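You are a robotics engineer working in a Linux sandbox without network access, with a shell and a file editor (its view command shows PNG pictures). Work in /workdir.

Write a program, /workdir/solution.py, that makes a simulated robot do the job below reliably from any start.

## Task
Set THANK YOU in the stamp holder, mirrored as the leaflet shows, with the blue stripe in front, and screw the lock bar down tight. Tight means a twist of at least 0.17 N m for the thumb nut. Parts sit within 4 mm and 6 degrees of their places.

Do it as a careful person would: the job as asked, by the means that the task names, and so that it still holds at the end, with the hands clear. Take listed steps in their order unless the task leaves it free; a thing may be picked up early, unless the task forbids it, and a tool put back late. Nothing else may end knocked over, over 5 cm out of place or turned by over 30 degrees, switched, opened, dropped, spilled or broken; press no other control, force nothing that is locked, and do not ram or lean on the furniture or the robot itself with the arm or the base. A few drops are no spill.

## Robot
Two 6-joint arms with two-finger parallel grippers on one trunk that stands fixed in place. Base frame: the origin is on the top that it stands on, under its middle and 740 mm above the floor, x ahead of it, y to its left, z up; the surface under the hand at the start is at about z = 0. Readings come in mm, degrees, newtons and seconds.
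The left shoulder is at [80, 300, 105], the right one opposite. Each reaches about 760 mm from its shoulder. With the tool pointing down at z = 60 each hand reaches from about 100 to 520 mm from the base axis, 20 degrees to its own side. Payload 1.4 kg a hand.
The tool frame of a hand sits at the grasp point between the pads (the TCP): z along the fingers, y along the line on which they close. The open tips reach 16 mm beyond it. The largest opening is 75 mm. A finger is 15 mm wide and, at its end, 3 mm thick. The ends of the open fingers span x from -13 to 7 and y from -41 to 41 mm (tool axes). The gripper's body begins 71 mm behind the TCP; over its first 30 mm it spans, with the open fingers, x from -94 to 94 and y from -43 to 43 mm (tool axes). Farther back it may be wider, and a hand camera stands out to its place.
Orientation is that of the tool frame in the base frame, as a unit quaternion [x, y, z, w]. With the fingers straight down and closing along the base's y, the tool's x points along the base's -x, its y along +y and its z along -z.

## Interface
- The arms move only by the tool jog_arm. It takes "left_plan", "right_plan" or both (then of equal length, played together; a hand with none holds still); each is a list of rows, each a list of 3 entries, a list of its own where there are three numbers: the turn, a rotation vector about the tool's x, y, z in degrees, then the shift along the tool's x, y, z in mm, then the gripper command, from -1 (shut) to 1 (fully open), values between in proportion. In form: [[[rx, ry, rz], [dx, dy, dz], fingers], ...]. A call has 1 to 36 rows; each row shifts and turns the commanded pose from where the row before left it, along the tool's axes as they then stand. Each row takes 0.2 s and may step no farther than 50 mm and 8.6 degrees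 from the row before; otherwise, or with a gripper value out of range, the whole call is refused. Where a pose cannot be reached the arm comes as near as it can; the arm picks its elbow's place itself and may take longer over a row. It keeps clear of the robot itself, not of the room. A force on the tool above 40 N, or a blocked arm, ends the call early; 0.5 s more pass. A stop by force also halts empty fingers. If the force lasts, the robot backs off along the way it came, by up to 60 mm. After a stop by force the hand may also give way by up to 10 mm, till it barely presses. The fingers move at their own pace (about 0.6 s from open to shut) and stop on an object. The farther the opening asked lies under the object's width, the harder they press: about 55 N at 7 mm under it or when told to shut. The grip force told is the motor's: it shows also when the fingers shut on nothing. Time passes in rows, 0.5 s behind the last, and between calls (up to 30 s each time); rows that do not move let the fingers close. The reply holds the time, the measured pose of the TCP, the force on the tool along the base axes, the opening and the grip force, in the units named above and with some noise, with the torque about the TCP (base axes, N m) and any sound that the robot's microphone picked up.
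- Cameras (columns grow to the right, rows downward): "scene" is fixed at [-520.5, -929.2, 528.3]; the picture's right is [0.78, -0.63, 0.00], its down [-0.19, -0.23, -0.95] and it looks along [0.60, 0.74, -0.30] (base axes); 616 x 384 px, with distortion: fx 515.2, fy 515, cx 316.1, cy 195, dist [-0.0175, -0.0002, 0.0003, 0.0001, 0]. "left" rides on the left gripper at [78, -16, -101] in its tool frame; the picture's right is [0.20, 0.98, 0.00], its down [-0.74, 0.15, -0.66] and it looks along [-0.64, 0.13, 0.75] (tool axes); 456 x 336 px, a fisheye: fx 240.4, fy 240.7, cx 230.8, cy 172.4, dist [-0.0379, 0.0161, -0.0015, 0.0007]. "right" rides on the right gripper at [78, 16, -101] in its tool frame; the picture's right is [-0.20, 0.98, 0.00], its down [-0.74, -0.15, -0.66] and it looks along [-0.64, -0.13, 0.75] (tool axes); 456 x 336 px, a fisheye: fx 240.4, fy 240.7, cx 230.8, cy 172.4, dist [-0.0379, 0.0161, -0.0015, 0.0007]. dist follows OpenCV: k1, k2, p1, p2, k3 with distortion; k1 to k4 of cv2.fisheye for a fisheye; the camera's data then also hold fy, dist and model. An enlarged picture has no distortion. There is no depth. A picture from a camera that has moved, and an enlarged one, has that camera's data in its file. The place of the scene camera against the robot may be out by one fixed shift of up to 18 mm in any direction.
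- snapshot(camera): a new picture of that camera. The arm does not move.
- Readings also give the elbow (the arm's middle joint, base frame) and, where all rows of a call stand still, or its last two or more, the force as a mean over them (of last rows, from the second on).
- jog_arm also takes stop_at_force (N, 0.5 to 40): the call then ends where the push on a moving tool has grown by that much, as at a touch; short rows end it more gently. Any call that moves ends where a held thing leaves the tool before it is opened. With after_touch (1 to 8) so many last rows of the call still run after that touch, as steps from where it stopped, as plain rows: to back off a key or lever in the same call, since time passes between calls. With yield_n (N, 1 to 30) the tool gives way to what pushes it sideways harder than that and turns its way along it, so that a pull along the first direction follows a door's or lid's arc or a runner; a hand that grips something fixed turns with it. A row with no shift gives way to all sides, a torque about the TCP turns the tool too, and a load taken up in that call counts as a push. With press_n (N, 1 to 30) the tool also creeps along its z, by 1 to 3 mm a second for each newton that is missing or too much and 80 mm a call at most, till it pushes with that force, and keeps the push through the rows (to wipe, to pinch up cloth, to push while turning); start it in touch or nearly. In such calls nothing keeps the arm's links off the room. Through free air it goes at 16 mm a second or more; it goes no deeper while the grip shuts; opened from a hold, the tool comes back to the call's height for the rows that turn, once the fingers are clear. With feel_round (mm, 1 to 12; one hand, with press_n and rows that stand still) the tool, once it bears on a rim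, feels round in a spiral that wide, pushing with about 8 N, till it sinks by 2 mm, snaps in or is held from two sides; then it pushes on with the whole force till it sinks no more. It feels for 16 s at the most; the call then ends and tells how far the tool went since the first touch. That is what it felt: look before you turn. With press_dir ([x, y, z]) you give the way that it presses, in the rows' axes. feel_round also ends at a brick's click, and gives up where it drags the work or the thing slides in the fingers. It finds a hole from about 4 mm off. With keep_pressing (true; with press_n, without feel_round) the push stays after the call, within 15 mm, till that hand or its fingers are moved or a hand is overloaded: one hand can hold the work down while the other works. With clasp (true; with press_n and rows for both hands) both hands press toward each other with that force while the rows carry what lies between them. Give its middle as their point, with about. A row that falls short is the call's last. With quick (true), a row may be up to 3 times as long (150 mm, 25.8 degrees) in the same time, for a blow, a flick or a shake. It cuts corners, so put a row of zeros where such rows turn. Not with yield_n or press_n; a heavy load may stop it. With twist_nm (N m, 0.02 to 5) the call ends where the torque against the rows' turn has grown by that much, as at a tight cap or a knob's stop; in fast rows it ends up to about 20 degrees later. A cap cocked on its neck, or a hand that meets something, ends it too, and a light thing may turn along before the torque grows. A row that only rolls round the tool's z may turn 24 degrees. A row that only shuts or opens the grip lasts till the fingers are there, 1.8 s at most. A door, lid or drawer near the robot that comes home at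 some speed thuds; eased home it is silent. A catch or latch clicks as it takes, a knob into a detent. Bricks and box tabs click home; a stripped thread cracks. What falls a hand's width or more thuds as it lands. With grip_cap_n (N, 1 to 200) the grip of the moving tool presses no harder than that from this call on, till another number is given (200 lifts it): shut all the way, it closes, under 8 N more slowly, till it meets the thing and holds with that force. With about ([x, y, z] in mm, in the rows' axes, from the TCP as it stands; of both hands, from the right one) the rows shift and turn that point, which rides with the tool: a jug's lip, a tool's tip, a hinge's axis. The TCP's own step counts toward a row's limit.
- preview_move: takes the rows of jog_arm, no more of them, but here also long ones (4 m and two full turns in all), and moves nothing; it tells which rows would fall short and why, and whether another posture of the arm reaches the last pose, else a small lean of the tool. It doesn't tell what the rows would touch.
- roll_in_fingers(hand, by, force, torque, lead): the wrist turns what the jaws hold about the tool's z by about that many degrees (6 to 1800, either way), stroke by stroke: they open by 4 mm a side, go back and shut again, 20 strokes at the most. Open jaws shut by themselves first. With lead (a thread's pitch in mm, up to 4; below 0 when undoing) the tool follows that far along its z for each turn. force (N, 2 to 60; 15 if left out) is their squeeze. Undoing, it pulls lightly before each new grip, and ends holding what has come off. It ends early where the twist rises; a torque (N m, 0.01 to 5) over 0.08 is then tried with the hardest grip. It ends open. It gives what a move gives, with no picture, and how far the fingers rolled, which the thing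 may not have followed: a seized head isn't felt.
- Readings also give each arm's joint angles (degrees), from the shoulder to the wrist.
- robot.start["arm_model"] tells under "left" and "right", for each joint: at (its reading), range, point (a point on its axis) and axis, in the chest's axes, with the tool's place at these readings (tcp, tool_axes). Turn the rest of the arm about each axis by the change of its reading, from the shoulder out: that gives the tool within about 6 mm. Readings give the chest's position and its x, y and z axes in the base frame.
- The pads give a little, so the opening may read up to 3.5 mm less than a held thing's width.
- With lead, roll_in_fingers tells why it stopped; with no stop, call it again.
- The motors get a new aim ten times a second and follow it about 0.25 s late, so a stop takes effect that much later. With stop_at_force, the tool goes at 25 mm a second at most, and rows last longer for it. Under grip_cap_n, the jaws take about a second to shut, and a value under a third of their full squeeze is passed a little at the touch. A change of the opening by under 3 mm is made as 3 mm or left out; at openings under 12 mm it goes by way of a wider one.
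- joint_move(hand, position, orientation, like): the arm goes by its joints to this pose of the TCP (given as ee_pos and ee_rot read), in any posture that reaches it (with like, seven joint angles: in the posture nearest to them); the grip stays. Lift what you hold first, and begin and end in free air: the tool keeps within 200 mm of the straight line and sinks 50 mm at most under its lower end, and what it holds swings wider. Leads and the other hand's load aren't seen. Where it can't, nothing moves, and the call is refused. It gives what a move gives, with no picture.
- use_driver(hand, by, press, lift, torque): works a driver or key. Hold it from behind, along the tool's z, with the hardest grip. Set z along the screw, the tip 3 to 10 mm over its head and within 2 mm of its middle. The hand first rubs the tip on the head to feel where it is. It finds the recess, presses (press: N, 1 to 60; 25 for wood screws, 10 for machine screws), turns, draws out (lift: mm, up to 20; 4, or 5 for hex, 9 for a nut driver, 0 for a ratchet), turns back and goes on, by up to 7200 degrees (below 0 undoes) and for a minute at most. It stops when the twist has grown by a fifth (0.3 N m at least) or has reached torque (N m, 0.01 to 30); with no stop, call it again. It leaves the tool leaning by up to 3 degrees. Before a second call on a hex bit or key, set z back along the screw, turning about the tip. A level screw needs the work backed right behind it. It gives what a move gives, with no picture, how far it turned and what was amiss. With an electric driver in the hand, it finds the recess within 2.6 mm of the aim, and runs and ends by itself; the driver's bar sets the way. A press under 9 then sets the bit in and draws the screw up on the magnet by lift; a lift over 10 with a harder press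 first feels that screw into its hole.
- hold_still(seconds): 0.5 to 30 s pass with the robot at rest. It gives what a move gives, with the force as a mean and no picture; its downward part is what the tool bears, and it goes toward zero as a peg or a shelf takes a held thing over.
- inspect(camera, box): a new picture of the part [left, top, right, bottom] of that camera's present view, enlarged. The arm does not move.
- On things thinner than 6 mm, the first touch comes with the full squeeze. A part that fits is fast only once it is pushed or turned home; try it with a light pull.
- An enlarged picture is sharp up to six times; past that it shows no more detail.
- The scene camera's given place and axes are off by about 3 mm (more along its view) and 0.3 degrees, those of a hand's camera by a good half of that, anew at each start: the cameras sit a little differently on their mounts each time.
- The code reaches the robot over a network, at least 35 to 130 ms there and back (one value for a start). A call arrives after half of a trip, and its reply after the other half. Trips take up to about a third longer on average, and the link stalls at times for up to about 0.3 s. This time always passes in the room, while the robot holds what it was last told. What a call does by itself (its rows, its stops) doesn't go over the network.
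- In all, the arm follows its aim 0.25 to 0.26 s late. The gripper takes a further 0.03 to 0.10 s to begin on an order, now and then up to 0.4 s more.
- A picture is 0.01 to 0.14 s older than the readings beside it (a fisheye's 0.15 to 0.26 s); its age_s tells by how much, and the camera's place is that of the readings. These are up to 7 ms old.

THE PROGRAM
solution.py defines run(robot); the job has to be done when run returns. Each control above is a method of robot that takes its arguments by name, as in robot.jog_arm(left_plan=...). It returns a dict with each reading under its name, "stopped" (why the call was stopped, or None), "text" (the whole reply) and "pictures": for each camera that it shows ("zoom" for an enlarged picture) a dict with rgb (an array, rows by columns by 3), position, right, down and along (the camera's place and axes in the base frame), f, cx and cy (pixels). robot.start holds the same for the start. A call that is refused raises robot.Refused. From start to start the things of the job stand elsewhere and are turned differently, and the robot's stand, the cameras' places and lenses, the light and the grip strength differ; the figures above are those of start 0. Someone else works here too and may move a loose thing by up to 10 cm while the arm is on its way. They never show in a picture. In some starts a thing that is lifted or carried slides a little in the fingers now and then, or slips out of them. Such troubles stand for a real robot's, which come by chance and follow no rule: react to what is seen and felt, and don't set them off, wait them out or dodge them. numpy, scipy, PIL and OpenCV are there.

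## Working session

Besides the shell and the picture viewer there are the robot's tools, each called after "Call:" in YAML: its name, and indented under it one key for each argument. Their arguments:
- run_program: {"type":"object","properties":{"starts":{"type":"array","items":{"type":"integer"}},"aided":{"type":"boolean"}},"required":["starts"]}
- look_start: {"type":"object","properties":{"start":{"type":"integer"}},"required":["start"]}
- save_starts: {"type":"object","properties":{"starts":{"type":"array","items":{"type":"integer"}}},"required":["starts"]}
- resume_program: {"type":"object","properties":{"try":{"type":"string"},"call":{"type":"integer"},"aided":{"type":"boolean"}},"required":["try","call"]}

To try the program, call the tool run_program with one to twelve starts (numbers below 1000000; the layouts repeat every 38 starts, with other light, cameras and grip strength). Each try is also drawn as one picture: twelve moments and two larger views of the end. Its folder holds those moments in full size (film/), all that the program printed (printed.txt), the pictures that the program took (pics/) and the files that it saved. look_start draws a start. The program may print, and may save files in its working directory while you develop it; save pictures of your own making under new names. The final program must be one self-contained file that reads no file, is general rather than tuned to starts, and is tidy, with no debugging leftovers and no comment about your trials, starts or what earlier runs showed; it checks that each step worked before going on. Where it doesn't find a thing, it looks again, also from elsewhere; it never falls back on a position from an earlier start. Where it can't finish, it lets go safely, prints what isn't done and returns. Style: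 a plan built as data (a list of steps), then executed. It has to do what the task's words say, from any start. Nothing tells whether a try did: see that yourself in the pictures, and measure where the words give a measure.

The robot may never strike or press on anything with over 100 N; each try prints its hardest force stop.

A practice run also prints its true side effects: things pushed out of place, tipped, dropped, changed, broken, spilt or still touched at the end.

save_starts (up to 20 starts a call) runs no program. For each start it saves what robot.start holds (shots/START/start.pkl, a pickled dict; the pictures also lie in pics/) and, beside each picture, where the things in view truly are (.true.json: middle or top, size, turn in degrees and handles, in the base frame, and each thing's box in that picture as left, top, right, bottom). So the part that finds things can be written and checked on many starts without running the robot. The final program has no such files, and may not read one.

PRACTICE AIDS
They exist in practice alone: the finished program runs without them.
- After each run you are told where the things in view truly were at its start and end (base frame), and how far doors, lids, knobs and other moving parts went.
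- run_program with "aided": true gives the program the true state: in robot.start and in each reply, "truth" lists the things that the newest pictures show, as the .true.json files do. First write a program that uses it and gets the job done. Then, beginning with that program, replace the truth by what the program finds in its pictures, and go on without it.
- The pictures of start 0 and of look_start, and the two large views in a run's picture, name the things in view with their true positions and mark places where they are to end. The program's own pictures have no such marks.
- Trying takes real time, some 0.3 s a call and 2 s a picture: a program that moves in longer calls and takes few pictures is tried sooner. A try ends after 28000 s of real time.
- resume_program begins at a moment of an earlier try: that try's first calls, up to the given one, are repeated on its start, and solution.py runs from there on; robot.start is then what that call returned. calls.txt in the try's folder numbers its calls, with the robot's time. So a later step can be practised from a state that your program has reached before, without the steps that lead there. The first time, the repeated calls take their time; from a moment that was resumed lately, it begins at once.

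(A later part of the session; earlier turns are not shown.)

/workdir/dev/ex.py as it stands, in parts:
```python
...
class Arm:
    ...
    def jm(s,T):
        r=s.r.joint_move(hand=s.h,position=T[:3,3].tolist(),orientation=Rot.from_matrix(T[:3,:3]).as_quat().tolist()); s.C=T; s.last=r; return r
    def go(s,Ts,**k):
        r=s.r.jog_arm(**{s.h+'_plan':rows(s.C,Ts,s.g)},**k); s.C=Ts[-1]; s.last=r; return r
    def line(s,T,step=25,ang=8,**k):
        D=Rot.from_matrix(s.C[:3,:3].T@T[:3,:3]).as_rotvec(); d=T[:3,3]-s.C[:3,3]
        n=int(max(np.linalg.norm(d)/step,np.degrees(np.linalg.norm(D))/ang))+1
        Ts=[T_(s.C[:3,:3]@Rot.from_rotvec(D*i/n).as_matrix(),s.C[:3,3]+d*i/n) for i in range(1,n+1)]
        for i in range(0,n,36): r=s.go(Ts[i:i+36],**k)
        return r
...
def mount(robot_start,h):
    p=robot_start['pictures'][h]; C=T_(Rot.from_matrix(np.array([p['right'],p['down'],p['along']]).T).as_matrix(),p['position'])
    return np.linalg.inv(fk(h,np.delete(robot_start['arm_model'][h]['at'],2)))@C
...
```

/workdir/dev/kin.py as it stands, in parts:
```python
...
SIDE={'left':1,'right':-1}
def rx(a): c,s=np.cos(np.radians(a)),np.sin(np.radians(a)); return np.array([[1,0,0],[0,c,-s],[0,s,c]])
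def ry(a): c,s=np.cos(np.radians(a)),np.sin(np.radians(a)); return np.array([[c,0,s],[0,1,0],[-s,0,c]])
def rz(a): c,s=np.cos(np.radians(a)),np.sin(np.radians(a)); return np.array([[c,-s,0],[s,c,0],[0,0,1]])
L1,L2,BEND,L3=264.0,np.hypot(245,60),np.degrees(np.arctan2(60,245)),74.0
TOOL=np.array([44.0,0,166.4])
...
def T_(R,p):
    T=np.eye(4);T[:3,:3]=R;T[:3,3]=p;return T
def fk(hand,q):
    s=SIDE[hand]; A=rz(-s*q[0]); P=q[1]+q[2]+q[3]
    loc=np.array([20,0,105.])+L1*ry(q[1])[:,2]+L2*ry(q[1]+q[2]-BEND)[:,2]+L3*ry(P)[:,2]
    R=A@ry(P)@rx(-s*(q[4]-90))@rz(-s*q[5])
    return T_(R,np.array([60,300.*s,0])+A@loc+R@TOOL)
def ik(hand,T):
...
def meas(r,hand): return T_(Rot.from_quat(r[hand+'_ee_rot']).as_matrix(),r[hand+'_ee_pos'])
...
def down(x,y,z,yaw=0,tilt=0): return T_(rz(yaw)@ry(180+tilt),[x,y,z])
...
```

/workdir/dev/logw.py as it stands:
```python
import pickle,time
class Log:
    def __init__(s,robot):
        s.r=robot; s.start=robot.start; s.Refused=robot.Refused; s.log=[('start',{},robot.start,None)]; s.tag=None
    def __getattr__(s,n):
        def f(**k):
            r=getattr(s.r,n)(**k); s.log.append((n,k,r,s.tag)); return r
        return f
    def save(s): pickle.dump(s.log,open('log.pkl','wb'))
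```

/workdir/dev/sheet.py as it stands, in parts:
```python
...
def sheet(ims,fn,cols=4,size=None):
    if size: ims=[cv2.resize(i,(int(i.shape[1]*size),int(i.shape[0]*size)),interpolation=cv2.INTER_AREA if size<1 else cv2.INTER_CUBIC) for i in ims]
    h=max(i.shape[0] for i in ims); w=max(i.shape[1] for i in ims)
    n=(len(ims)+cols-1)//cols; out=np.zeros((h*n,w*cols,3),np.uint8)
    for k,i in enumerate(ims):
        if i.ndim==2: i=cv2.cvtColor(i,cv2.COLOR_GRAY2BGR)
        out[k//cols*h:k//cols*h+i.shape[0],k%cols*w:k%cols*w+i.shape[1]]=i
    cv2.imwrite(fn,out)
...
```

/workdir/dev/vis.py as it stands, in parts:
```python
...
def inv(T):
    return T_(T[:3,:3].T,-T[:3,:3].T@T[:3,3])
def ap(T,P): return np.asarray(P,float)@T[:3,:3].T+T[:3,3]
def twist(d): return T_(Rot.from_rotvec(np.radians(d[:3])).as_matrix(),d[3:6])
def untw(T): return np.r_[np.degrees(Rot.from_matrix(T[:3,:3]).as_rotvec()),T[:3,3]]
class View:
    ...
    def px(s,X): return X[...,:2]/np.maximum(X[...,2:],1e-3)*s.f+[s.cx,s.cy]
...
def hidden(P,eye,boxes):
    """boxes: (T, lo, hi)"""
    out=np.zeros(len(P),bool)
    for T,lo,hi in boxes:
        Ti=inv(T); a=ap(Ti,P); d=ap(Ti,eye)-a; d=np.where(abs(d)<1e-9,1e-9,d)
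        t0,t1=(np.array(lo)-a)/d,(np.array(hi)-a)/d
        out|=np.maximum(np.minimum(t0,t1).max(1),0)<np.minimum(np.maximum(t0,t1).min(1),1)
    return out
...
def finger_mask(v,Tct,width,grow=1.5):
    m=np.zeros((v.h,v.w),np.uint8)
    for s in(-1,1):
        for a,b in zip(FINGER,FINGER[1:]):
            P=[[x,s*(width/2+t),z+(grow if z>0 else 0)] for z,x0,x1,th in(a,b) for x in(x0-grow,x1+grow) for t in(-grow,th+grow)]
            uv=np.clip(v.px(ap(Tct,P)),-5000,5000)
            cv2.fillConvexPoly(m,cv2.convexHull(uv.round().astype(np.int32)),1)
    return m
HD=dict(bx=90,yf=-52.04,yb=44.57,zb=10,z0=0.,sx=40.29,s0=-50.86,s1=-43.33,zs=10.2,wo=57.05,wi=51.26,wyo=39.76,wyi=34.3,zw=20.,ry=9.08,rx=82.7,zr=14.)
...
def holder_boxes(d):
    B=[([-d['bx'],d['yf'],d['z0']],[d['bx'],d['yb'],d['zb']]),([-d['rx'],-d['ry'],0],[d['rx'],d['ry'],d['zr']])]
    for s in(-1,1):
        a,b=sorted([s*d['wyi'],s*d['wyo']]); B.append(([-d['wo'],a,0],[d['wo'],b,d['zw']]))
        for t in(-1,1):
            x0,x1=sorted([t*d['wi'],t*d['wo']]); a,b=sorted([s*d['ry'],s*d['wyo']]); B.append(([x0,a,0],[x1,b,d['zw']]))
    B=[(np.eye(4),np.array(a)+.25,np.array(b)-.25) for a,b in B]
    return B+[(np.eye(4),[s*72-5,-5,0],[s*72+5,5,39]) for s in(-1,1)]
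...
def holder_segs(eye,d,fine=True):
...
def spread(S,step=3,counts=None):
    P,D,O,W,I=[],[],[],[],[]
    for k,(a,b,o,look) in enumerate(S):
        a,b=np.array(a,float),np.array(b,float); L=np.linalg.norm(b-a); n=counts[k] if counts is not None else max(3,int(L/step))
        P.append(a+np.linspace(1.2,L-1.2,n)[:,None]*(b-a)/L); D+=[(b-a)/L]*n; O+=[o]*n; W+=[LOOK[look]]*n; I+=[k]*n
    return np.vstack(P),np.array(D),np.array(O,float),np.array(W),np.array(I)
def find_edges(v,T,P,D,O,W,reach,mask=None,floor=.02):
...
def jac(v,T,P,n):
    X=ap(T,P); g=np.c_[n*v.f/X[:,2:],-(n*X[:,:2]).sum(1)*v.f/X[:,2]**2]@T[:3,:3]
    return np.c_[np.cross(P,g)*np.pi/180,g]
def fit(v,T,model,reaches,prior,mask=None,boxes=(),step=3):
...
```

View /workdir/pics/a.png

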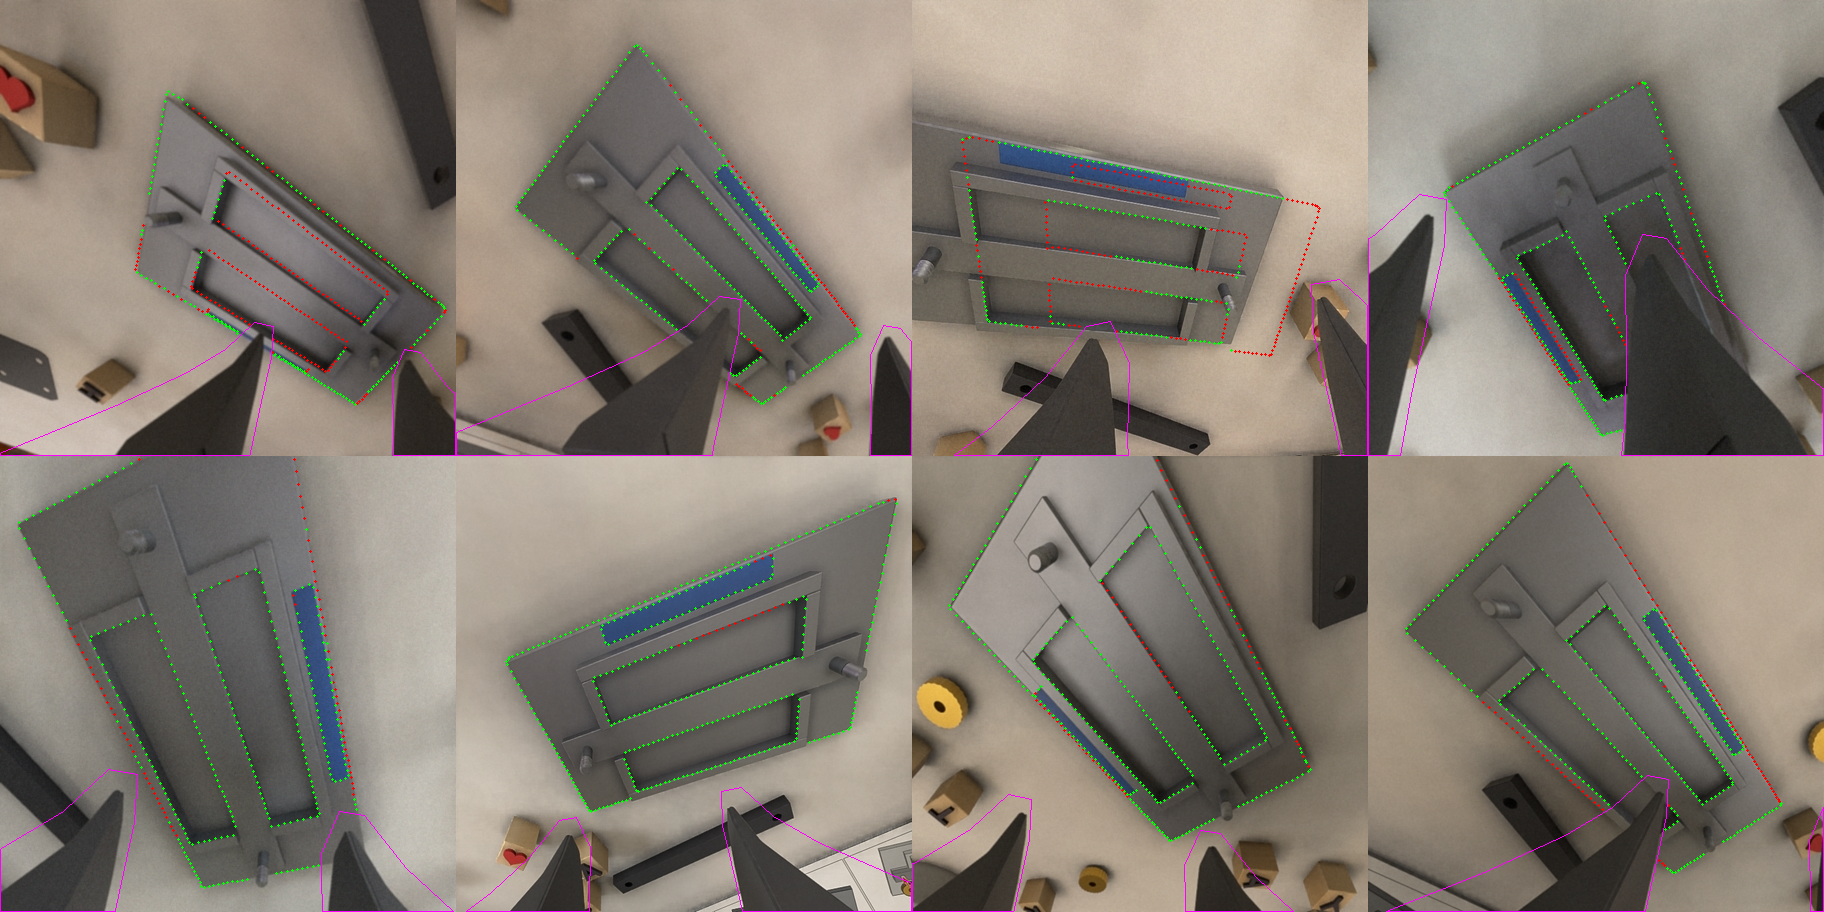

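```bash
cd /workdir; cat > dev/cal2.py <<'E'
import sys; sys.path.insert(0,'/workdir/dev')
from vis import *; from ex import *
import pickle
data=pickle.load(open('/workdir/dev/cal1.pkl','rb'))
good=[d for d in data if d['score']>.72][::2]
for d in good: d['v']=View(d['pic']); d['mask']=finger_mask(d['v'],inv(d['M']),75,3)
keys=[k for k in HD if k not in('bx','zb','rx','wo','wyo')]
hd=dict(HD)
for it in range(5):
    A=np.zeros((len(keys),)*2);g=np.zeros(len(keys));sc=[];ee=[]
    for d in good:
        v=d['v']; f=fit(v,d['T'],lambda e,r:holder_segs(e,hd),[3,2],[4,4,4,20,20,20],d['mask'],holder_boxes(hd)); T=d['T']=f['T']; sc.append(f['score'])
        eye=inv(T)[:3,3]; S=holder_segs(eye,hd); P,D,O,W,I=spread(S); cnt=np.bincount(I)
        uv,n,ok,iv,b=find_edges(v,T,P,D,O,W,3,d['mask']); ok&=~hidden(P,eye,holder_boxes(hd))
        e=((uv-v.px(ap(T,P)))*n).sum(1); J=[]
        try:
            for k in keys:
                h2=dict(hd);h2[k]+=.01; P2=spread(holder_segs(eye,h2),counts=cnt)[0]; J.append(((v.px(ap(T,P2))-v.px(ap(T,P)))*n).sum(1)/.01)
        except Exception: continue
        J=np.c_[np.array(J).T,jac(v,T,P,n)][ok]; e=e[ok]; w=1/(1+(e/.8)**2)**2; ee.append(np.median(abs(e)))
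        H=J.T@(J*w[:,None]); r=J.T@(w*e); m=len(keys); K=H[:m,m:]@np.linalg.inv(H[m:,m:]); A+=H[:m,:m]-K@H[m:,:m]; g+=r[:m]-K@r[m:]
    dx=np.linalg.solve(A,g)
    for k,x in zip(keys,dx): hd[k]+=x*1.3
    print(np.mean(sc).round(3),np.mean(ee).round(3),{k:round(float(x),2) for k,x in hd.items()})
E
python3 dev/cal2.py
```

```text
0.857 0.3 {'bx': 90.0, 'yf': -51.82, 'yb': 44.66, 'zb': 10.0, 'z0': 0.02, 'sx': 40.11, 's0': -50.56, 's1': -42.75, 'zs': 10.46, 'wo': 57.05, 'wi': 51.21, 'wyo': 39.76, 'wyi': 34.12, 'zw': 20.32, 'ry': 8.98, 'rx': 82.7, 'zr': 15.22}
0.886 0.197 {'bx': 90.0, 'yf': -51.77, 'yb': 44.75, 'zb': 10.0, 'z0': -0.09, 'sx': 40.08, 's0': -50.48, 's1': -42.65, 'zs': 10.59, 'wo': 57.05, 'wi': 51.16, 'wyo': 39.76, 'wyi': 34.09, 'zw': 20.51, 'ry': 8.99, 'rx': 82.7, 'zr': 15.59}
0.886 0.189 {'bx': 90.0, 'yf': -51.77, 'yb': 44.8, 'zb': 10.0, 'z0': -0.12, 'sx': 40.06, 's0': -50.45, 's1': -42.63, 'zs': 10.66, 'wo': 57.05, 'wi': 51.13, 'wyo': 39.76, 'wyi': 34.08, 'zw': 20.6, 'ry': 9.01, 'rx': 82.7, 'zr': 15.74}
0.884 0.186 {'bx': 90.0, 'yf': -51.78, 'yb': 44.82, 'zb': 10.0, 'z0': -0.09, 'sx': 40.05, 's0': -50.44, 's1': -42.62, 'zs': 10.71, 'wo': 57.05, 'wi': 51.12, 'wyo': 39.76, 'wyi': 34.07, 'zw': 20.65, 'ry': 9.01, 'rx': 82.7, 'zr': 15.81}
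0.884 0.185 {'bx': 90.0, 'yf': -51.79, 'yb': 44.84, 'zb': 10.0, 'z0': -0.05, 'sx': 40.04, 's0': -50.44, 's1': -42.61, 'zs': 10.74, 'wo': 57.05, 'wi': 51.11, 'wyo': 39.76, 'wyi': 34.07, 'zw': 20.67, 'ry': 9.01, 'rx': 82.7, 'zr': 15.84}
```

```bash
cd /workdir; python3 - <<'E'
import re
s=open('dev/vis.py').read()
s=re.sub(r"HD=dict\(.*\)\n","HD=dict(bx=90,yf=-51.8,yb=44.85,zb=10,z0=0.,sx=40.05,s0=-50.45,s1=-42.6,zs=10.7,wo=57.05,wi=51.1,wyo=39.8,wyi=34.07,zw=20.65,ry=9.0,rx=82.7,zr=15.85)\n",s)
open('dev/vis.py','w').write(s)
E
cat > dev/cal3.py <<'E'
import sys; sys.path.insert(0,'/workdir/dev')
from vis import *; from ex import *
import pickle
from scipy.optimize import least_squares
data=pickle.load(open('/workdir/dev/cal1.pkl','rb'))
for d in data:
    d['v']=View(d['pic']); d['qm']=ik(d['h'],d['v'].read@inv(d['M']))
def refit(d,T,reaches):
    v=d['v']; f=fit(v,T,lambda e,r:holder_segs(e,HD,r<6),reaches,[4,4,4,20,20,20],finger_mask(v,inv(d['M']),75,3),holder_boxes(HD))
    return f
def pred(x,d):
    return inv(fk(d['h'],d['qm']+x[:6])@d['M']@twist(x[6:12]))@d['Htrue']@twist([0,0,x[12],x[13],x[14],0])
for s in(9,0,4,17):
  for h in SIDE:
    D=[d for d in data if d['s']==s and d['h']==h]
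    for it in range(2):
        G=[d for d in D if d['score']>.72]
        def res(x): return np.r_[np.concatenate([untw(inv(d['T'])@pred(x,d))*[3,3,3,1,1,1] for d in G]),x/np.r_[[5]*6,[.2]*3,[2]*3,.4,.4,.4]]
        r=least_squares(res,np.zeros(15),loss='soft_l1'); x=r.x
        for d in D:
            f=refit(d,pred(x,d),[10,5,3,2]); f2=refit(d,d['T'],[3,2]); f=f if f['score']>f2['score'] else f2
            d.update(T=f['T'],H=f['H'],score=f['score'])
    print(s,h,len(G),x,'rms',r.fun[:-15].reshape(-1,6).std(0)/[3,3,3,1,1,1])
for d in data: del d['v']
pickle.dump(data,open('/workdir/dev/cal3.pkl','wb')); print(np.sort([d['score'] for d in data])[::20])
E
python3 dev/cal3.py
```

```text
9 left 43 [-2.09  1.98 -0.23  2.25  0.18  1.7  -0.16  0.04  0.    1.27  1.29 -5.85  1.63 -0.52 -1.44] rms [0.37 0.24 0.25 1.41 1.45 1.14]
9 right 41 [ 5.03 -0.62  2.53 -8.05  2.47 -2.73 -0.26  0.15  0.06  1.83  2.07 -2.91  4.74 -9.1   0.33] rms [0.38 0.21 0.2  0.9  1.37 1.29]
0 left 43 [-1.24  0.75  1.04 -0.11 -1.92  0.95 -0.03  0.06  0.06 -0.05 -1.46 -2.23  0.4   1.41  1.32] rms [0.21 0.15 0.23 0.92 1.21 1.16]
0 right 39 [ 0.13  0.65  1.64 -1.37  0.97  0.5  -0.27  0.07  0.06  0.2   1.69 -8.27 -0.1   0.03 -0.03] rms [0.27 0.35 0.22 1.08 1.24 0.83]
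4 left 43 [-2.14  2.09 -0.74  2.99 -1.59 -8.56  0.16  0.08  0.16 -2.98  0.78 -5.27  1.29 -0.73 -2.02] rms [0.38 0.24 0.18 1.44 1.28 1.13]
4 right 34 [-0.7   0.78  0.29  1.16  1.39  5.57 -0.22 -0.08 -0.03 -0.98  2.8  -5.6  -0.27  0.08 -0.1 ] rms [0.24 0.22 0.21 1.14 1.19 0.73]
17 left 43 [-0.15  1.36 -0.38  1.    1.3   1.29  0.14  0.02  0.05 -1.1   1.18 -0.79  0.75 -0.01 -0.09] rms [0.29 0.23 0.23 1.23 1.03 0.79]
17 right 41 [ 1.19 -0.38  1.5  -2.94  0.22  3.39  0.04  0.03  0.01  1.03 -0.66  1.76  1.72 -7.05  1.19] rms [0.34 0.27 0.19 0.89 1.06 0.77]
[0.57 0.72 0.75 0.77 0.79 0.81 0.83 0.84 0.86 0.88 0.89 0.91 0.92 0.93 0.94 0.96 0.98 0.99]
```

```bash
cd /workdir; cat > dev/cal4.py <<'E'
import sys; sys.path.insert(0,'/workdir/dev')
from vis import *; from ex import *
import pickle
from scipy.optimize import least_squares
np.set_printoptions(precision=2,suppress=True,linewidth=220)
data=[d for d in pickle.load(open('/workdir/dev/cal3.pkl','rb')) if d['score']>.72]
def fkx(hand,q,e):
    s=SIDE[hand]; A=rz(-s*q[0]); P=q[1]+q[2]+q[3]
    loc=np.array([20+e[0],e[4],105.])+(L1+e[1])*ry(q[1])[:,2]+(L2+e[2])*ry(q[1]+q[2]-BEND)[:,2]+(L3+e[3])*ry(P)[:,2]
    R=A@ry(P)@rx(-s*(q[4]-90))@rz(-s*q[5])
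    return T_(R,np.array([60,300.*s,0])+A@loc+R@TOOL)
def arms(d):
    q=d['qm']; a=np.sin(np.radians(q[1])); b=np.sin(np.radians(q[1]+q[2]-BEND)); c=np.sin(np.radians(q[1]+q[2]+q[3]))
    return np.array([0,a*.6+b*.4+.15*c-.6,b-.9+c*.3,c,np.sin(np.radians(q[4]-90)),0])
BL={'off':6,'mount':6,'hold':3,'base':6,'link':5,'flex':6,'lash':6,'gain':6,'c2':12}
SIG={'off':[5]*6,'mount':[.2]*3+[2]*3,'hold':[.4]*3,'base':[1]*3+[5]*3,'link':[3]*5,'flex':[3]*6,'lash':[1]*6,'gain':[2]*6,'c2':[1]*12}
def run(terms,show=()):
  tot=[]
  for s in(9,0,4,17):
    for h in SIDE:
        G=[d for d in data if d['s']==s and d['h']==h]; qmean=np.mean([d['qm'] for d in G],0)
        def un(x):
            p={k:np.zeros(n) for k,n in BL.items()}; i=0
            for k in terms: p[k]=x[i:i+BL[k]]; i+=BL[k]
            return p
        def res(x):
            p=un(x); B=T_(np.eye(3),[60,300*SIDE[h],0]); B=B@twist(p['base'])@inv(B); o=[]
            for d in G:
                q=d['qm']+p['off']+p['flex']*arms(d)+p['lash']*np.tanh((d['q']-d['qm']-[0,-.5,-.3,0,0,0])/.3)+p['gain']*np.radians(d['qm']-qmean)+p['c2'][:6]*np.sin(2*np.radians(d['qm']))+p['c2'][6:]*np.cos(2*np.radians(d['qm']))
                o.append(untw(inv(d['T'])@inv(B@fkx(h,q,p['link'])@d['M']@twist(p['mount']))@d['Htrue']@twist([0,0,*p['hold'],0]))*[3,3,3,1,1,1])
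            return np.r_[np.concatenate(o),.5*x/np.concatenate([SIG[k] for k in terms])]
        n=sum(BL[k] for k in terms); r=least_squares(res,np.zeros(n),loss='soft_l1',max_nfev=8)
        e=r.fun[:-n].reshape(-1,6)/[3,3,3,1,1,1]; tot.append(e)
        if show: print(s,h,*[un(r.x)[k] for k in show])
  print(terms,np.vstack(tot).std(0))
b=['off','mount','hold']
run(b+['base'],['off','base','mount'])
run(b+['base','lash'],['lash'])
run(b+['base','lash','flex'],['flex'])
run(b+['base','lash','link'],['link'])
run(b+['base','lash','gain'],['gain'])
E
time python3 dev/cal4.py
```

```text
9 left [-1.18  0.19 -0.35  3.   -0.08  0.76] [ 1.14  0.39  1.15  0.85 -0.46  0.61] [ 0.05  0.25 -0.18 -0.   -0.4  -1.7 ]
9 right [ 1.52  0.33  1.05 -5.98  0.71 -0.64] [-0.22 -2.26  1.54 -0.89 -0.65 -1.61] [-0.33  0.2   0.07 -0.3  -1.26  0.72]
0 left [-1.31  1.59  0.38  0.41 -3.17  1.03] [ 0.15 -1.53  0.56  0.26  1.78 -3.47] [-0.12  0.17  0.09  0.28 -0.94 -2.87]
0 right [-0.1   0.17  0.34  0.19  0.28  0.25] [-0.79 -0.69 -0.1   0.05  0.02 -0.1 ] [ 0.17  0.15 -0.04  0.12 -0.6  -0.68]
4 left [-1.72  1.34  0.13  3.65 -2.09 -8.5 ] [-0.25 -0.84  0.69  6.43 -5.69 -5.11] [ 0.08  0.18  0.1  -2.91  0.5  -4.17]
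4 right [-0.61  0.05 -0.15  2.02  0.67  4.38] [-0.79 -0.46 -0.57  0.48  0.41  0.53] [-0.07 -0.64  0.57  1.13  0.01 -1.46]
17 left [-0.23  0.67 -0.2   1.15  0.81  1.39] [ 0.62 -0.11  0.19  0.61 -0.15 -0.61] [ 0.18  0.04  0.1  -0.87  0.95 -0.06]
17 right [ 0.11  0.83  1.54 -2.8  -0.6   2.45] [ 0.47 -1.45  0.12 -1.14 -1.   -1.24] [-0.09 -0.14  0.52  0.81 -0.52  0.84]
['off', 'mount', 'hold', 'base'] [0.33 0.31 0.22 1.32 1.35 0.76]
9 left [-0.23 -0.08 -0.02 -0.02 -0.09  0.05]
9 right [-0.17  0.01 -0.07 -0.24 -0.01 -0.12]
0 left [-0.24 -0.04 -0.01 -0.07 -0.15 -0.06]
0 right [-0.21 -0.06 -0.04 -0.14 -0.2  -0.07]
4 left [-0.25 -0.12  0.    0.   -0.14 -0.22]
4 right [-0.22 -0.04  0.   -0.04 -0.1   0.  ]
17 left [-0.2  -0.06 -0.05 -0.07 -0.11 -0.11]
17 right [-0.21 -0.04 -0.01 -0.02 -0.08  0.33]
['off', 'mount', 'hold', 'base', 'lash'] [0.55 0.55 0.27 1.74 1.45 0.96]
9 left [-0.   -0.12  0.13  0.34 -0.14  0.  ]
9 right [-0.    0.35  0.09 -0.17 -0.05  0.  ]
0 left [-0.   -0.06 -0.35  1.2  -0.5   0.  ]
0 right [ 0.   -0.05  0.26  0.69 -0.06  0.  ]
4 left [0.   0.16 0.2  1.09 0.14 0.  ]
4 right [-0.   -0.03  0.14  0.65 -0.11  0.  ]
17 left [-0.   -0.28  0.4   1.62 -0.15  0.  ]
17 right [ 0.    0.1   0.02 -0.13 -0.06  0.  ]
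['off', 'mount', 'hold', 'base', 'lash', 'flex'] [0.53 0.49 0.29 1.49 1.18 0.86]
9 left [ 0.13  0.38  0.13 -0.41  0.14]
9 right [-0.84 -1.61 -0.93  1.29  0.4 ]
0 left [-0.97 -1.15 -0.04 -1.42  0.69]
0 right [-0.05 -0.16 -0.06 -0.03  0.06]
4 left [ 0.26  0.6   0.29 -0.63  0.53]
4 right [ 0.36  0.38  0.55 -1.16  0.4 ]
17 left [ 0.28 -0.76  0.53 -0.68 -0.09]
17 right [-0.2  -0.39 -0.24  0.31  0.2 ]
['off', 'mount', 'hold', 'base', 'lash', 'link'] [0.55 0.46 0.26 1.2  1.25 0.89]
9 left [-0.26 -0.21 -0.01 -0.11 -0.12 -0.06]
9 right [ 0.02  0.34  0.11 -0.22 -0.02 -0.04]
0 left [-0.13 -0.34 -0.61 -0.85 -0.51 -0.02]
0 right [-0.35 -0.3  -0.41 -0.4  -0.07  0.13]
4 left [-0.66  0.06 -0.49 -0.2   0.08 -0.03]
4 right [-0.29 -0.48 -0.24 -1.02 -0.64  0.03]
17 left [ 0.01 -0.89 -0.7  -0.83  0.05 -0.01]
17 right [ 0.21  0.1  -0.07  0.01 -0.08 -0.14]
['off', 'mount', 'hold', 'base', 'lash', 'gain'] [0.54 0.55 0.26 1.63 1.38 0.92]
real	0m46.211s
user	0m50.641s
sys	0m0.120s
```

```bash
cd /workdir; python3 - <<'E'
s=open('dev/cal4.py').read()
s=s.replace("r=least_squares(res,np.zeros(n),loss='soft_l1',max_nfev=8)","r=gn(res,np.zeros(n),n)")
s=s.replace("def run(terms","""class R_: pass
def gn(res,x,n):
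    for it in range(3):
        e=res(x); J=np.array([(res(x+1e-4*v)-e)/1e-4 for v in np.eye(n)]).T; dx=np.zeros(n)
        for k in range(10):
            ee=e+J@dx; w=np.r_[np.repeat(1/(1+(ee[:-n].reshape(-1,6)**2).sum(1)/4),6),np.ones(n)]
            dx=-np.linalg.solve(J.T@(J*w[:,None]),J.T@(w*e))
        x=x+dx
    r=R_(); r.x=x; r.fun=res(x); return r
def run(terms""")
s=s.replace("np.vstack(tot).std(0)","1.48*np.median(abs(np.vstack(tot)),0)")
s=s[:s.index("b=['off'")]+"""b=['off','mount','hold','lash']
run(b,['off','mount','lash'])
run(b+['base'],['base'])
run(b+['flex'],['flex','mount'])
run(b+['link'])
run(b+['gain'])
run(b+['c2'])
run(b+['base','flex'],['off','base','flex','mount'])
run(b+['base','flex','link','gain','c2'])
"""
open('dev/cal4.py','w').write(s)
E
time python3 dev/cal4.py
```

```text
9 left [-2.14  2.03 -0.16  2.18  0.2   1.67] [-0.15  0.05  0.01  1.12  1.71 -6.22] [-0.25 -0.07 -0.02 -0.06 -0.09 -0.08]
9 right [ 4.38 -2.17  4.78 -8.73  2.4  -2.55] [-0.32  0.1   0.02  2.15  2.62 -2.81] [-0.1   0.04 -0.11  0.01 -0.04 -0.1 ]
0 left [-1.29  0.81  1.26 -0.39 -1.95  0.92] [-0.01  0.08  0.08 -0.21 -0.66 -3.43] [-0.25 -0.   -0.02 -0.06 -0.16 -0.07]
0 right [ 0.16  0.64  0.83 -0.61  0.87  0.53] [-0.32  0.05  0.03  0.19 -0.76 -5.37] [-0.21 -0.04 -0.04 -0.11 -0.16 -0.08]
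4 left [-2.28  2.25 -0.79  2.9  -1.62 -8.43] [ 0.16  0.08  0.18 -3.01  1.32 -5.5 ] [-0.25 -0.12 -0.01 -0.03 -0.12 -0.06]
4 right [-0.79  0.86  0.34  1.14  1.35  5.96] [-0.29 -0.    0.05 -1.49  3.22 -6.03] [-0.23 -0.05 -0.02 -0.09 -0.12 -0.05]
17 left [-0.11  1.49 -0.41  0.93  1.29  1.31] [ 0.13  0.01  0.04 -1.11  1.92 -0.9 ] [-0.19 -0.05 -0.03 -0.07 -0.11 -0.1 ]
17 right [ 0.72 -1.16  2.51 -3.12  0.24  3.77] [ 0.04  0.04  0.02  0.74 -0.93  2.76] [-0.17  0.   -0.03 -0.   -0.1  -0.07]
['off', 'mount', 'hold', 'lash'] [0.24 0.19 0.12 0.74 0.95 0.91]
9 left [ -0.13  -1.     0.03  13.94  -0.08 -12.48]
9 right [ -0.38  -1.62   0.03 -22.6   -0.38  -2.83]
0 left [ 0.13 -1.52  0.05  4.62  4.27 -6.46]
0 right [ 0.39 -1.75 -0.    4.08 -0.32 -8.41]
4 left [ -0.85  -1.65   0.04  16.37  -2.61 -12.67]
4 right [ 0.39 -1.15 -0.01  6.74 -0.77 -3.93]
17 left [ 0.03 -1.06 -0.01  7.44  1.49 -9.7 ]
17 right [ -0.06  -0.89  -0.01 -10.33  -3.64  -0.97]
['off', 'mount', 'hold', 'lash', 'base'] [0.17 0.16 0.08 0.38 0.47 0.36]
9 left [ 0.   -1.21  1.24  1.61 -0.93  0.  ] [-0.17 -0.02 -0.05  1.37 -1.94 -2.2 ]
9 right [ 0.    4.19  0.53  0.94 -1.28  0.  ] [-0.33  0.05 -0.02  2.25 -0.68  1.26]
0 left [ 0.    1.25  0.01  1.27 -0.58  0.  ] [-0.05  0.08  0.08 -0.23 -2.03 -1.55]
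0 right [ 0.    0.03  1.75  1.27 -0.6   0.  ] [-0.29  0.02  0.    0.23 -3.08 -2.35]
4 left [ 0.   -1.48  1.77  1.15  0.15  0.  ] [ 0.18  0.04  0.13 -2.58  0.01 -3.88]
4 right [ 0.   -0.46  2.22  0.89 -0.56  0.  ] [-0.21  0.    0.05 -1.53  1.73 -3.98]
17 left [ 0.   -0.02  1.12  1.3  -0.19  0.  ] [ 0.1  -0.    0.02 -1.14  1.19  0.15]
17 right [ 0.    2.8  -3.52  1.85 -0.73  0.  ] [-0.03 -0.   -0.02  1.02 -2.06  4.06]
['off', 'mount', 'hold', 'lash', 'flex'] [0.19 0.2  0.12 0.56 0.59 0.68]
['off', 'mount', 'hold', 'lash', 'link'] [0.22 0.18 0.11 0.57 0.81 0.75]
['off', 'mount', 'hold', 'lash', 'gain'] [0.22 0.2  0.15 0.56 0.7  0.73]
['off', 'mount', 'hold', 'lash', 'c2'] [0.21 0.19 0.13 0.53 0.66 0.68]
9 left [-0.74  1.54 -0.31  3.64 -0.55  1.8 ] [-0.27 -1.09  0.03 14.92 -0.06 -4.53] [ 0.   -0.02 -0.01  1.72 -0.8   0.  ] [-0.3   0.05  0.01  1.06 -1.   -2.4 ]
9 right [ 0.67  0.9   0.11 -6.76  0.93 -2.88] [ -0.34  -1.62   0.03 -21.92   0.65  -1.8 ] [ 0.    0.76  1.24  0.1  -0.33  0.  ] [-0.29  0.07  0.01  1.68  0.62 -0.23]
0 left [-1.1   2.12  0.8   0.01 -3.18  0.97] [-0.33 -1.84  0.04  5.41  3.71 -1.78] [ 0.    0.08 -0.33  1.18 -0.49  0.  ] [-0.18  0.13  0.11  0.15 -1.33 -2.52]
0 right [ 0.05  2.25 -0.42  0.41  0.06  0.43] [ 0.43 -1.66  0.    3.11 -0.9  -1.51] [ 0.   -0.35  0.34  1.28 -0.33  0.  ] [-0.33  0.03  0.02  0.1  -2.88 -2.49]
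4 left [-0.94  2.12  0.16  3.82 -2.3  -8.16] [-0.95 -1.66  0.04 17.27 -2.33 -5.63] [ 0.    0.16 -0.12  1.62 -0.43  0.  ] [-0.06  0.11  0.19 -2.74 -0.39 -2.77]
4 right [-0.29  1.79 -0.37  1.67  0.9   6.01] [ 0.44 -1.1  -0.01  5.75 -1.41 -1.09] [ 0.   -0.32  1.85  0.69 -0.28  0.  ] [-0.25 -0.04  0.01 -1.44  2.01 -4.06]
17 left [ 0.43  1.89 -0.11  1.41  0.61  1.48] [-0.36 -1.39 -0.02  8.6   1.36 -3.89] [ 0.    0.33 -0.12  1.45 -0.34  0.  ] [-0.04  0.04  0.06 -0.94  1.54 -0.02]
17 right [-0.35  1.01  0.21 -2.7  -0.47  3.44] [-0.15 -0.82 -0.01 -9.95 -3.51 -1.78] [ 0.    0.22 -0.02  0.02  0.25  0.  ] [ 0.02 -0.02 -0.03  0.84  1.16 -0.16]
['off', 'mount', 'hold', 'lash', 'base', 'flex'] [0.14 0.14 0.09 0.32 0.39 0.36]
['off', 'mount', 'hold', 'lash', 'base', 'flex', 'link', 'gain', 'c2'] [0.15 0.15 0.08 0.32 0.39 0.35]
real	0m33.352s
user	0m35.707s
sys	0m0.130s
```

```bash
cd /workdir
cat > solution.py <<'E'
import sys; sys.path.insert(0,'/workdir/dev')
from ex import *
def run(robot):
    robot=Log(robot); h='left'; a=Arm(robot,h); rng=np.random.default_rng(0); M=mount(robot.start,h)
    T=down(320,20,90,-90); a.jm(down(330,200,130,-20)); a.line(T); q0=ik(h,T); print(q0)
    d=np.array([.55,1.3,.8,.9,.7,.9]); out=[]
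    def now(r): return ik(h,meas(r,h))
    # decaying dither
    for i in range(14):
        s=rng.choice([-1,1],6); a.go([fk(h,q0+s*2*d)]*2)
        amp=[1.6,1.4,1.25,1.1,1,.9,.8,.7,.6,.4,.2] if i<7 else [1.6,1.3,1.05,.85,.65,.4]
        rep=1 if i<7 else 2
        r=a.go([fk(h,q0+s*d*x*(-1)**(k+1)) for k,x in enumerate(amp) for _ in range(rep)]+[T]); print('dither',now(r)-q0,meas(r,h)[:3,3]-T[:3,3])
    q=now(r); g=q-q0
    for i in range(150):
        s=np.where(abs(q-g-q0)>1.5,-np.sign(q-g-q0),rng.choice([-1,1],6)); u=s*rng.uniform(.4,1.8,6)*d; n=1+i%2
        c=q-g; r=a.go([fk(h,c+u)]*n+[fk(h,c)]); q1=now(r); out.append(np.r_[n,u,q1-q]); q=q1
    np.save('pulse.npy',out)
E
```

```text
(no output)
```

Call:
run_program:
  starts: [9]

```text
start 9: the program crashed; ended at 12 s after 8 calls; force stops 0; side effects: none; picture: runs/010_start9/film.png
truly, at the start (base frame, mm): stamp holder middle [261.0, 19.0, 21.0], turned -97.0 degrees; letter t block middle [416.0, -83.0, 17.0], turned -168.0 degrees; letter h block middle [111.0, 135.0, 17.0], turned -26.0 degrees; letter a block middle [225.0, -119.0, 17.0], turned 112.0 degrees; letter n block middle [408.0, 246.0, 17.0], turned -119.0 degrees; letter k block middle [338.0, 182.0, 17.0], turned 64.0 degrees; heart block middle [292.0, 154.0, 17.0], turned -97.0 degrees; letter y block middle [404.0, -142.0, 17.0], turned -178.0 degrees; letter o block middle [43.0, -104.0, 17.0], turned 117.0 degrees; letter u block middle [254.0, 196.0, 17.0], turned 127.0 degrees; heart block middle [109.0, 51.0, 17.0], turned -7.0 degrees; lock bar middle [391.0, 30.0, 6.0], turned 57.0 degrees; thumb nut middle [356.0, -221.0, 7.0], turned 26.0 degrees; thumb nut middle [123.0, -119.0, 7.0], turned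 -177.0 degrees; lantern post middle [385.0, -333.0, 80.0], turned 90.0 degrees; letter v block middle [275.0, 315.0, 17.0], turned -89.0 degrees
truly, at the end (base frame, mm): stamp holder middle [261.0, 19.0, 21.0], turned -97.0 degrees; letter t block middle [416.0, -83.0, 17.0], turned -168.0 degrees; letter h block middle [111.0, 135.0, 17.0], turned -26.0 degrees; letter a block middle [225.0, -119.0, 17.0], turned 112.0 degrees; letter n block middle [408.0, 246.0, 17.0], turned -119.0 degrees; letter k block middle [338.0, 182.0, 17.0], turned 64.0 degrees; heart block middle [292.0, 154.0, 17.0], turned -97.0 degrees; letter y block middle [404.0, -142.0, 17.0], turned -178.0 degrees; letter o block middle [43.0, -104.0, 17.0], turned 117.0 degrees; letter u block middle [254.0, 196.0, 17.0], turned 127.0 degrees; heart block middle [109.0, 51.0, 17.0], turned -7.0 degrees; lock bar middle [391.0, 30.0, 6.0], turned 57.0 degrees; thumb nut middle [356.0, -221.0, 7.0], turned 26.0 degrees; thumb nut middle [123.0, -119.0, 7.0], turned -177.0 degrees; lantern post middle [385.0, -333.0, 80.0], turned 90.0 degrees; letter e block middle [275.0, -195.0, 17.0], turned -87.0 degrees
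[ 51.25  32.85  70.09  77.06  90.   -38.75]
dither [ 0.07  1.18  0.2  -0.38 -0.34 -0.34] [-0.6 -1.2 -8.6]
dither [-0.25 -0.6  -0.41  0.7   0.38  0.56] [0.9 2.7 5.9]
Traceback (most recent call last):
  File "solution.py", line 13, in run
    r=a.go([fk(h,q0+s*d*x*(-1)**(k+1)) for k,x in enumerate(amp) for _ in range(rep)]+[T]); print('dither',now(r)-q0,meas(r,h)[:3,3]-T[:3,3])
  File "/workdir/dev/ex.py", line 17, in go
    r=s.r.jog_arm(**{s.h+'_plan':rows(s.C,Ts,s.g)},**k); s.C=Ts[-1]; s.last=r; return r
  File "/workdir/dev/logw.py", line 7, in f
    r=getattr(s.r,n)(**k); s.log.append((n,k,r,s.tag)); return r
Refused: row 1 steps farther than a row can; nothing moved
```

```bash
cd /workdir; cat > solution.py <<'E'
import sys; sys.path.insert(0,'/workdir/dev')
from ex import *
def run(robot):
    robot=Log(robot); h='left'; a=Arm(robot,h); rng=np.random.default_rng(0); M=mount(robot.start,h)
    T=down(320,20,100,-90); a.jm(down(330,200,130,-20)); a.line(T); q0=ik(h,T); print(q0)
    d=np.array([.55,1.3,.8,.9,.7,.9]); out=[]
    def now(r): return ik(h,meas(r,h))
    for i in range(16):
        s=rng.choice([-1,1])*np.array([1,1,-1,-1,rng.choice([-1,1]),rng.choice([-1,1])]); a.go([fk(h,q0+s*1.5*d)]*2)
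        amp=[1.5,1.3,1.15,1,.9,.8,.7,.6,.4] if i<8 else [2.2,2,1.8,1.7,1.6,1.5,1.4,1.3,1.2,1.1,1,.9,.8,.7,.6,.5]
        rep=3 if i<8 else 1
        try: r=a.go([fk(h,q0+s*d*x*(-1)**(k+1)) for k,x in enumerate(amp) for _ in range(rep)]+[T]); print('dither',now(r)-q0,meas(r,h)[:3,3]-T[:3,3])
        except robot.Refused as e: print(e); r=a.go([T])
    q=now(r); g=np.array([0,.3,-.1,.1,0,0])
    for i in range(200):
        s=np.where(abs(q-g-q0)>1.5,-np.sign(q-g-q0),rng.choice([-1,1],6)); u=s*rng.uniform(.4,2,6)*d; n=1+i%2*2
        c=q-g; r=a.go([fk(h,c)]+[fk(h,c+u)]*n+[fk(h,c)]); q1=now(r); out.append(np.r_[n,u,q1-q]); q=q1
    np.save('pulse.npy',out)
E
```

```text
(no output)
```

Call:
run_program:
  starts: [9]

```text
start 9: the program ran to its end; ended at 378 s after 234 calls; force stops 0; side effects: none; picture: runs/011_start9/film.png
truly, at the start (base frame, mm): stamp holder middle [261.0, 19.0, 21.0], turned -97.0 degrees; letter t block middle [416.0, -83.0, 17.0], turned -168.0 degrees; letter h block middle [111.0, 135.0, 17.0], turned -26.0 degrees; letter a block middle [225.0, -119.0, 17.0], turned 112.0 degrees; letter n block middle [408.0, 246.0, 17.0], turned -119.0 degrees; letter k block middle [338.0, 182.0, 17.0], turned 64.0 degrees; heart block middle [292.0, 154.0, 17.0], turned -97.0 degrees; letter y block middle [404.0, -142.0, 17.0], turned -178.0 degrees; letter o block middle [43.0, -104.0, 17.0], turned 117.0 degrees; letter u block middle [254.0, 196.0, 17.0], turned 127.0 degrees; heart block middle [109.0, 51.0, 17.0], turned -7.0 degrees; lock bar middle [391.0, 30.0, 6.0], turned 57.0 degrees; thumb nut middle [356.0, -221.0, 7.0], turned 26.0 degrees; thumb nut middle [123.0, -119.0, 7.0], turned -177.0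 degrees; lantern post middle [385.0, -333.0, 80.0], turned 90.0 degrees; letter v block middle [275.0, 315.0, 17.0], turned -89.0 degrees
truly, at the end (base frame, mm): stamp holder middle [261.0, 19.0, 21.0], turned -97.0 degrees; letter t block middle [416.0, -83.0, 17.0], turned -168.0 degrees; letter h block middle [111.0, 135.0, 17.0], turned -26.0 degrees; letter a block middle [225.0, -119.0, 17.0], turned 112.0 degrees; letter n block middle [408.0, 246.0, 17.0], turned -119.0 degrees; letter k block middle [338.0, 182.0, 17.0], turned 64.0 degrees; heart block middle [292.0, 154.0, 17.0], turned -97.0 degrees; letter y block middle [404.0, -142.0, 17.0], turned -178.0 degrees; letter o block middle [43.0, -104.0, 17.0], turned 117.0 degrees; letter u block middle [254.0, 196.0, 17.0], turned 127.0 degrees; heart block middle [109.0, 51.0, 17.0], turned -7.0 degrees; lock bar middle [391.0, 30.0, 6.0], turned 57.0 degrees; thumb nut middle [356.0, -221.0, 7.0], turned 26.0 degrees; thumb nut middle [123.0, -119.0, 7.0], turned -177.0 degrees; lantern post middle [385.0, -333.0, 80.0], turned 90.0 degrees; letter e block middle [275.0, -195.0, 17.0], turned -87.0 degrees
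[ 51.25  32.94  67.67  79.39  90.   -38.75]
dither [ 0.01  0.27  0.83 -0.43 -0.19  0.17] [-1.6  0.8 -5.2]
dither [ 0.09  0.49  0.04  0.15 -0.08 -0.07] [-1.1  0.1 -3.2]
dither [ 0.12 -0.07  0.21 -0.25  0.01  0.12] [-0.5 -0.7 -0.5]
dither [ 0.    0.53  0.31 -0.17 -0.19 -0.16] [-0.7  0.1 -4.7]
dither [ 0.06 -0.05  0.73 -0.24 -0.16  0.06] [-1.9  0.9 -2.7]
dither [ 0.    0.08  0.5  -0.01 -0.06  0.  ] [-1.4  1.4 -2.4]
dither [ 0.17  0.76  0.03  0.25 -0.    0.34] [-1.9  0.2 -4.7]
dither [-0.01  0.36 -0.4   0.25 -0.25  0.15] [-0.3 -0.8 -0.7]
dither [ 0.15  0.02  0.15  0.15 -0.15  0.15] [-2.   0.  -0.7]
dither [ 0.05 -0.01  0.13  0.08 -0.25 -0.04] [-1.3  0.  -0.5]
dither [ 0.22  0.36  0.4  -0.2  -0.18 -0.19] [-1.8 -0.7 -4. ]
dither [ 0.33  0.42 -0.02 -0.2  -0.25  0.33] [-1.9 -2.6 -2.8]
dither [ 0.11 -0.83  0.15 -0.25 -0.01  0.44] [-0.6 -0.9  4.5]
dither [ 0.06 -0.5   0.01  0.02 -0.06  0.38] [-0.8 -0.3  3.1]
dither [ 0.1  -0.45  0.34  0.33 -0.03  0.43] [-2.6  1.6  1.7]
dither [ 0.19  0.1   0.72 -0.14 -0.08  0.35] [-2.8  0.8 -3.5]
```

```bash
cd /workdir; python3 -c "import matplotlib; print(matplotlib.__version__)"; cat > dev/plot.py <<'E'
import numpy as np,cv2
COL=[(200,0,0),(0,0,220),(0,150,0),(0,140,220),(180,0,180),(100,100,100)]
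def plot(series,title='',w=450,h=330,line=False):
    X=np.concatenate([s[0] for s in series]);Y=np.concatenate([s[1] for s in series]); im=np.full((h,w,3),255,np.uint8)
    x0,x1,y0,y1=X.min(),X.max()+1e-9,Y.min(),Y.max()+1e-9
    f=lambda x,y:(int(40+(x-x0)/(x1-x0)*(w-50)),int(h-20-(y-y0)/(y1-y0)*(h-40)))
    def ticks(a,b):
        s=10**np.floor(np.log10((b-a)/4)); s*=[1,2,5,10][int(np.searchsorted([1.5,3,7],(b-a)/5/s))]; return np.arange(np.ceil(a/s)*s,b,s)
    for t in ticks(x0,x1): cv2.line(im,f(t,y0),f(t,y1),(220,)*3); cv2.putText(im,'%.4g'%round(t,6),(f(t,0)[0]-8,h-5),0,.35,0)
    for t in ticks(y0,y1): cv2.line(im,f(x0,t),f(x1,t),(220,)*3); cv2.putText(im,'%.4g'%round(t,6),(0,f(0,t)[1]),0,.35,0)
    for k,(xs,ys) in enumerate(series):
        p=[f(x,y) for x,y in zip(xs,ys)]
        for i,a in enumerate(p):
            cv2.circle(im,a,2,COL[k%6],-1)
            if line and i: cv2.line(im,p[i-1],a,COL[k%6])
    cv2.putText(im,title,(45,13),0,.45,0); return im
E
python3 - <<'E'
import sys; sys.path.insert(0,'dev')
from plot import *; from sheet import sheet
o=np.load('runs/011_start9/pulse.npy')
sheet([plot([(o[o[:,0]==n,1+j],o[o[:,0]==n,7+j]) for n in(1,3)],f'J{j+1}') for j in range(6)],'pics/a.png',3)
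E
```

```text
Traceback (most recent call last):
  File "<string>", line 1, in <module>
    import matplotlib; print(matplotlib.__version__)
    ^^^^^^^^^^^^^^^^^
ModuleNotFoundError: No module named 'matplotlib'
```

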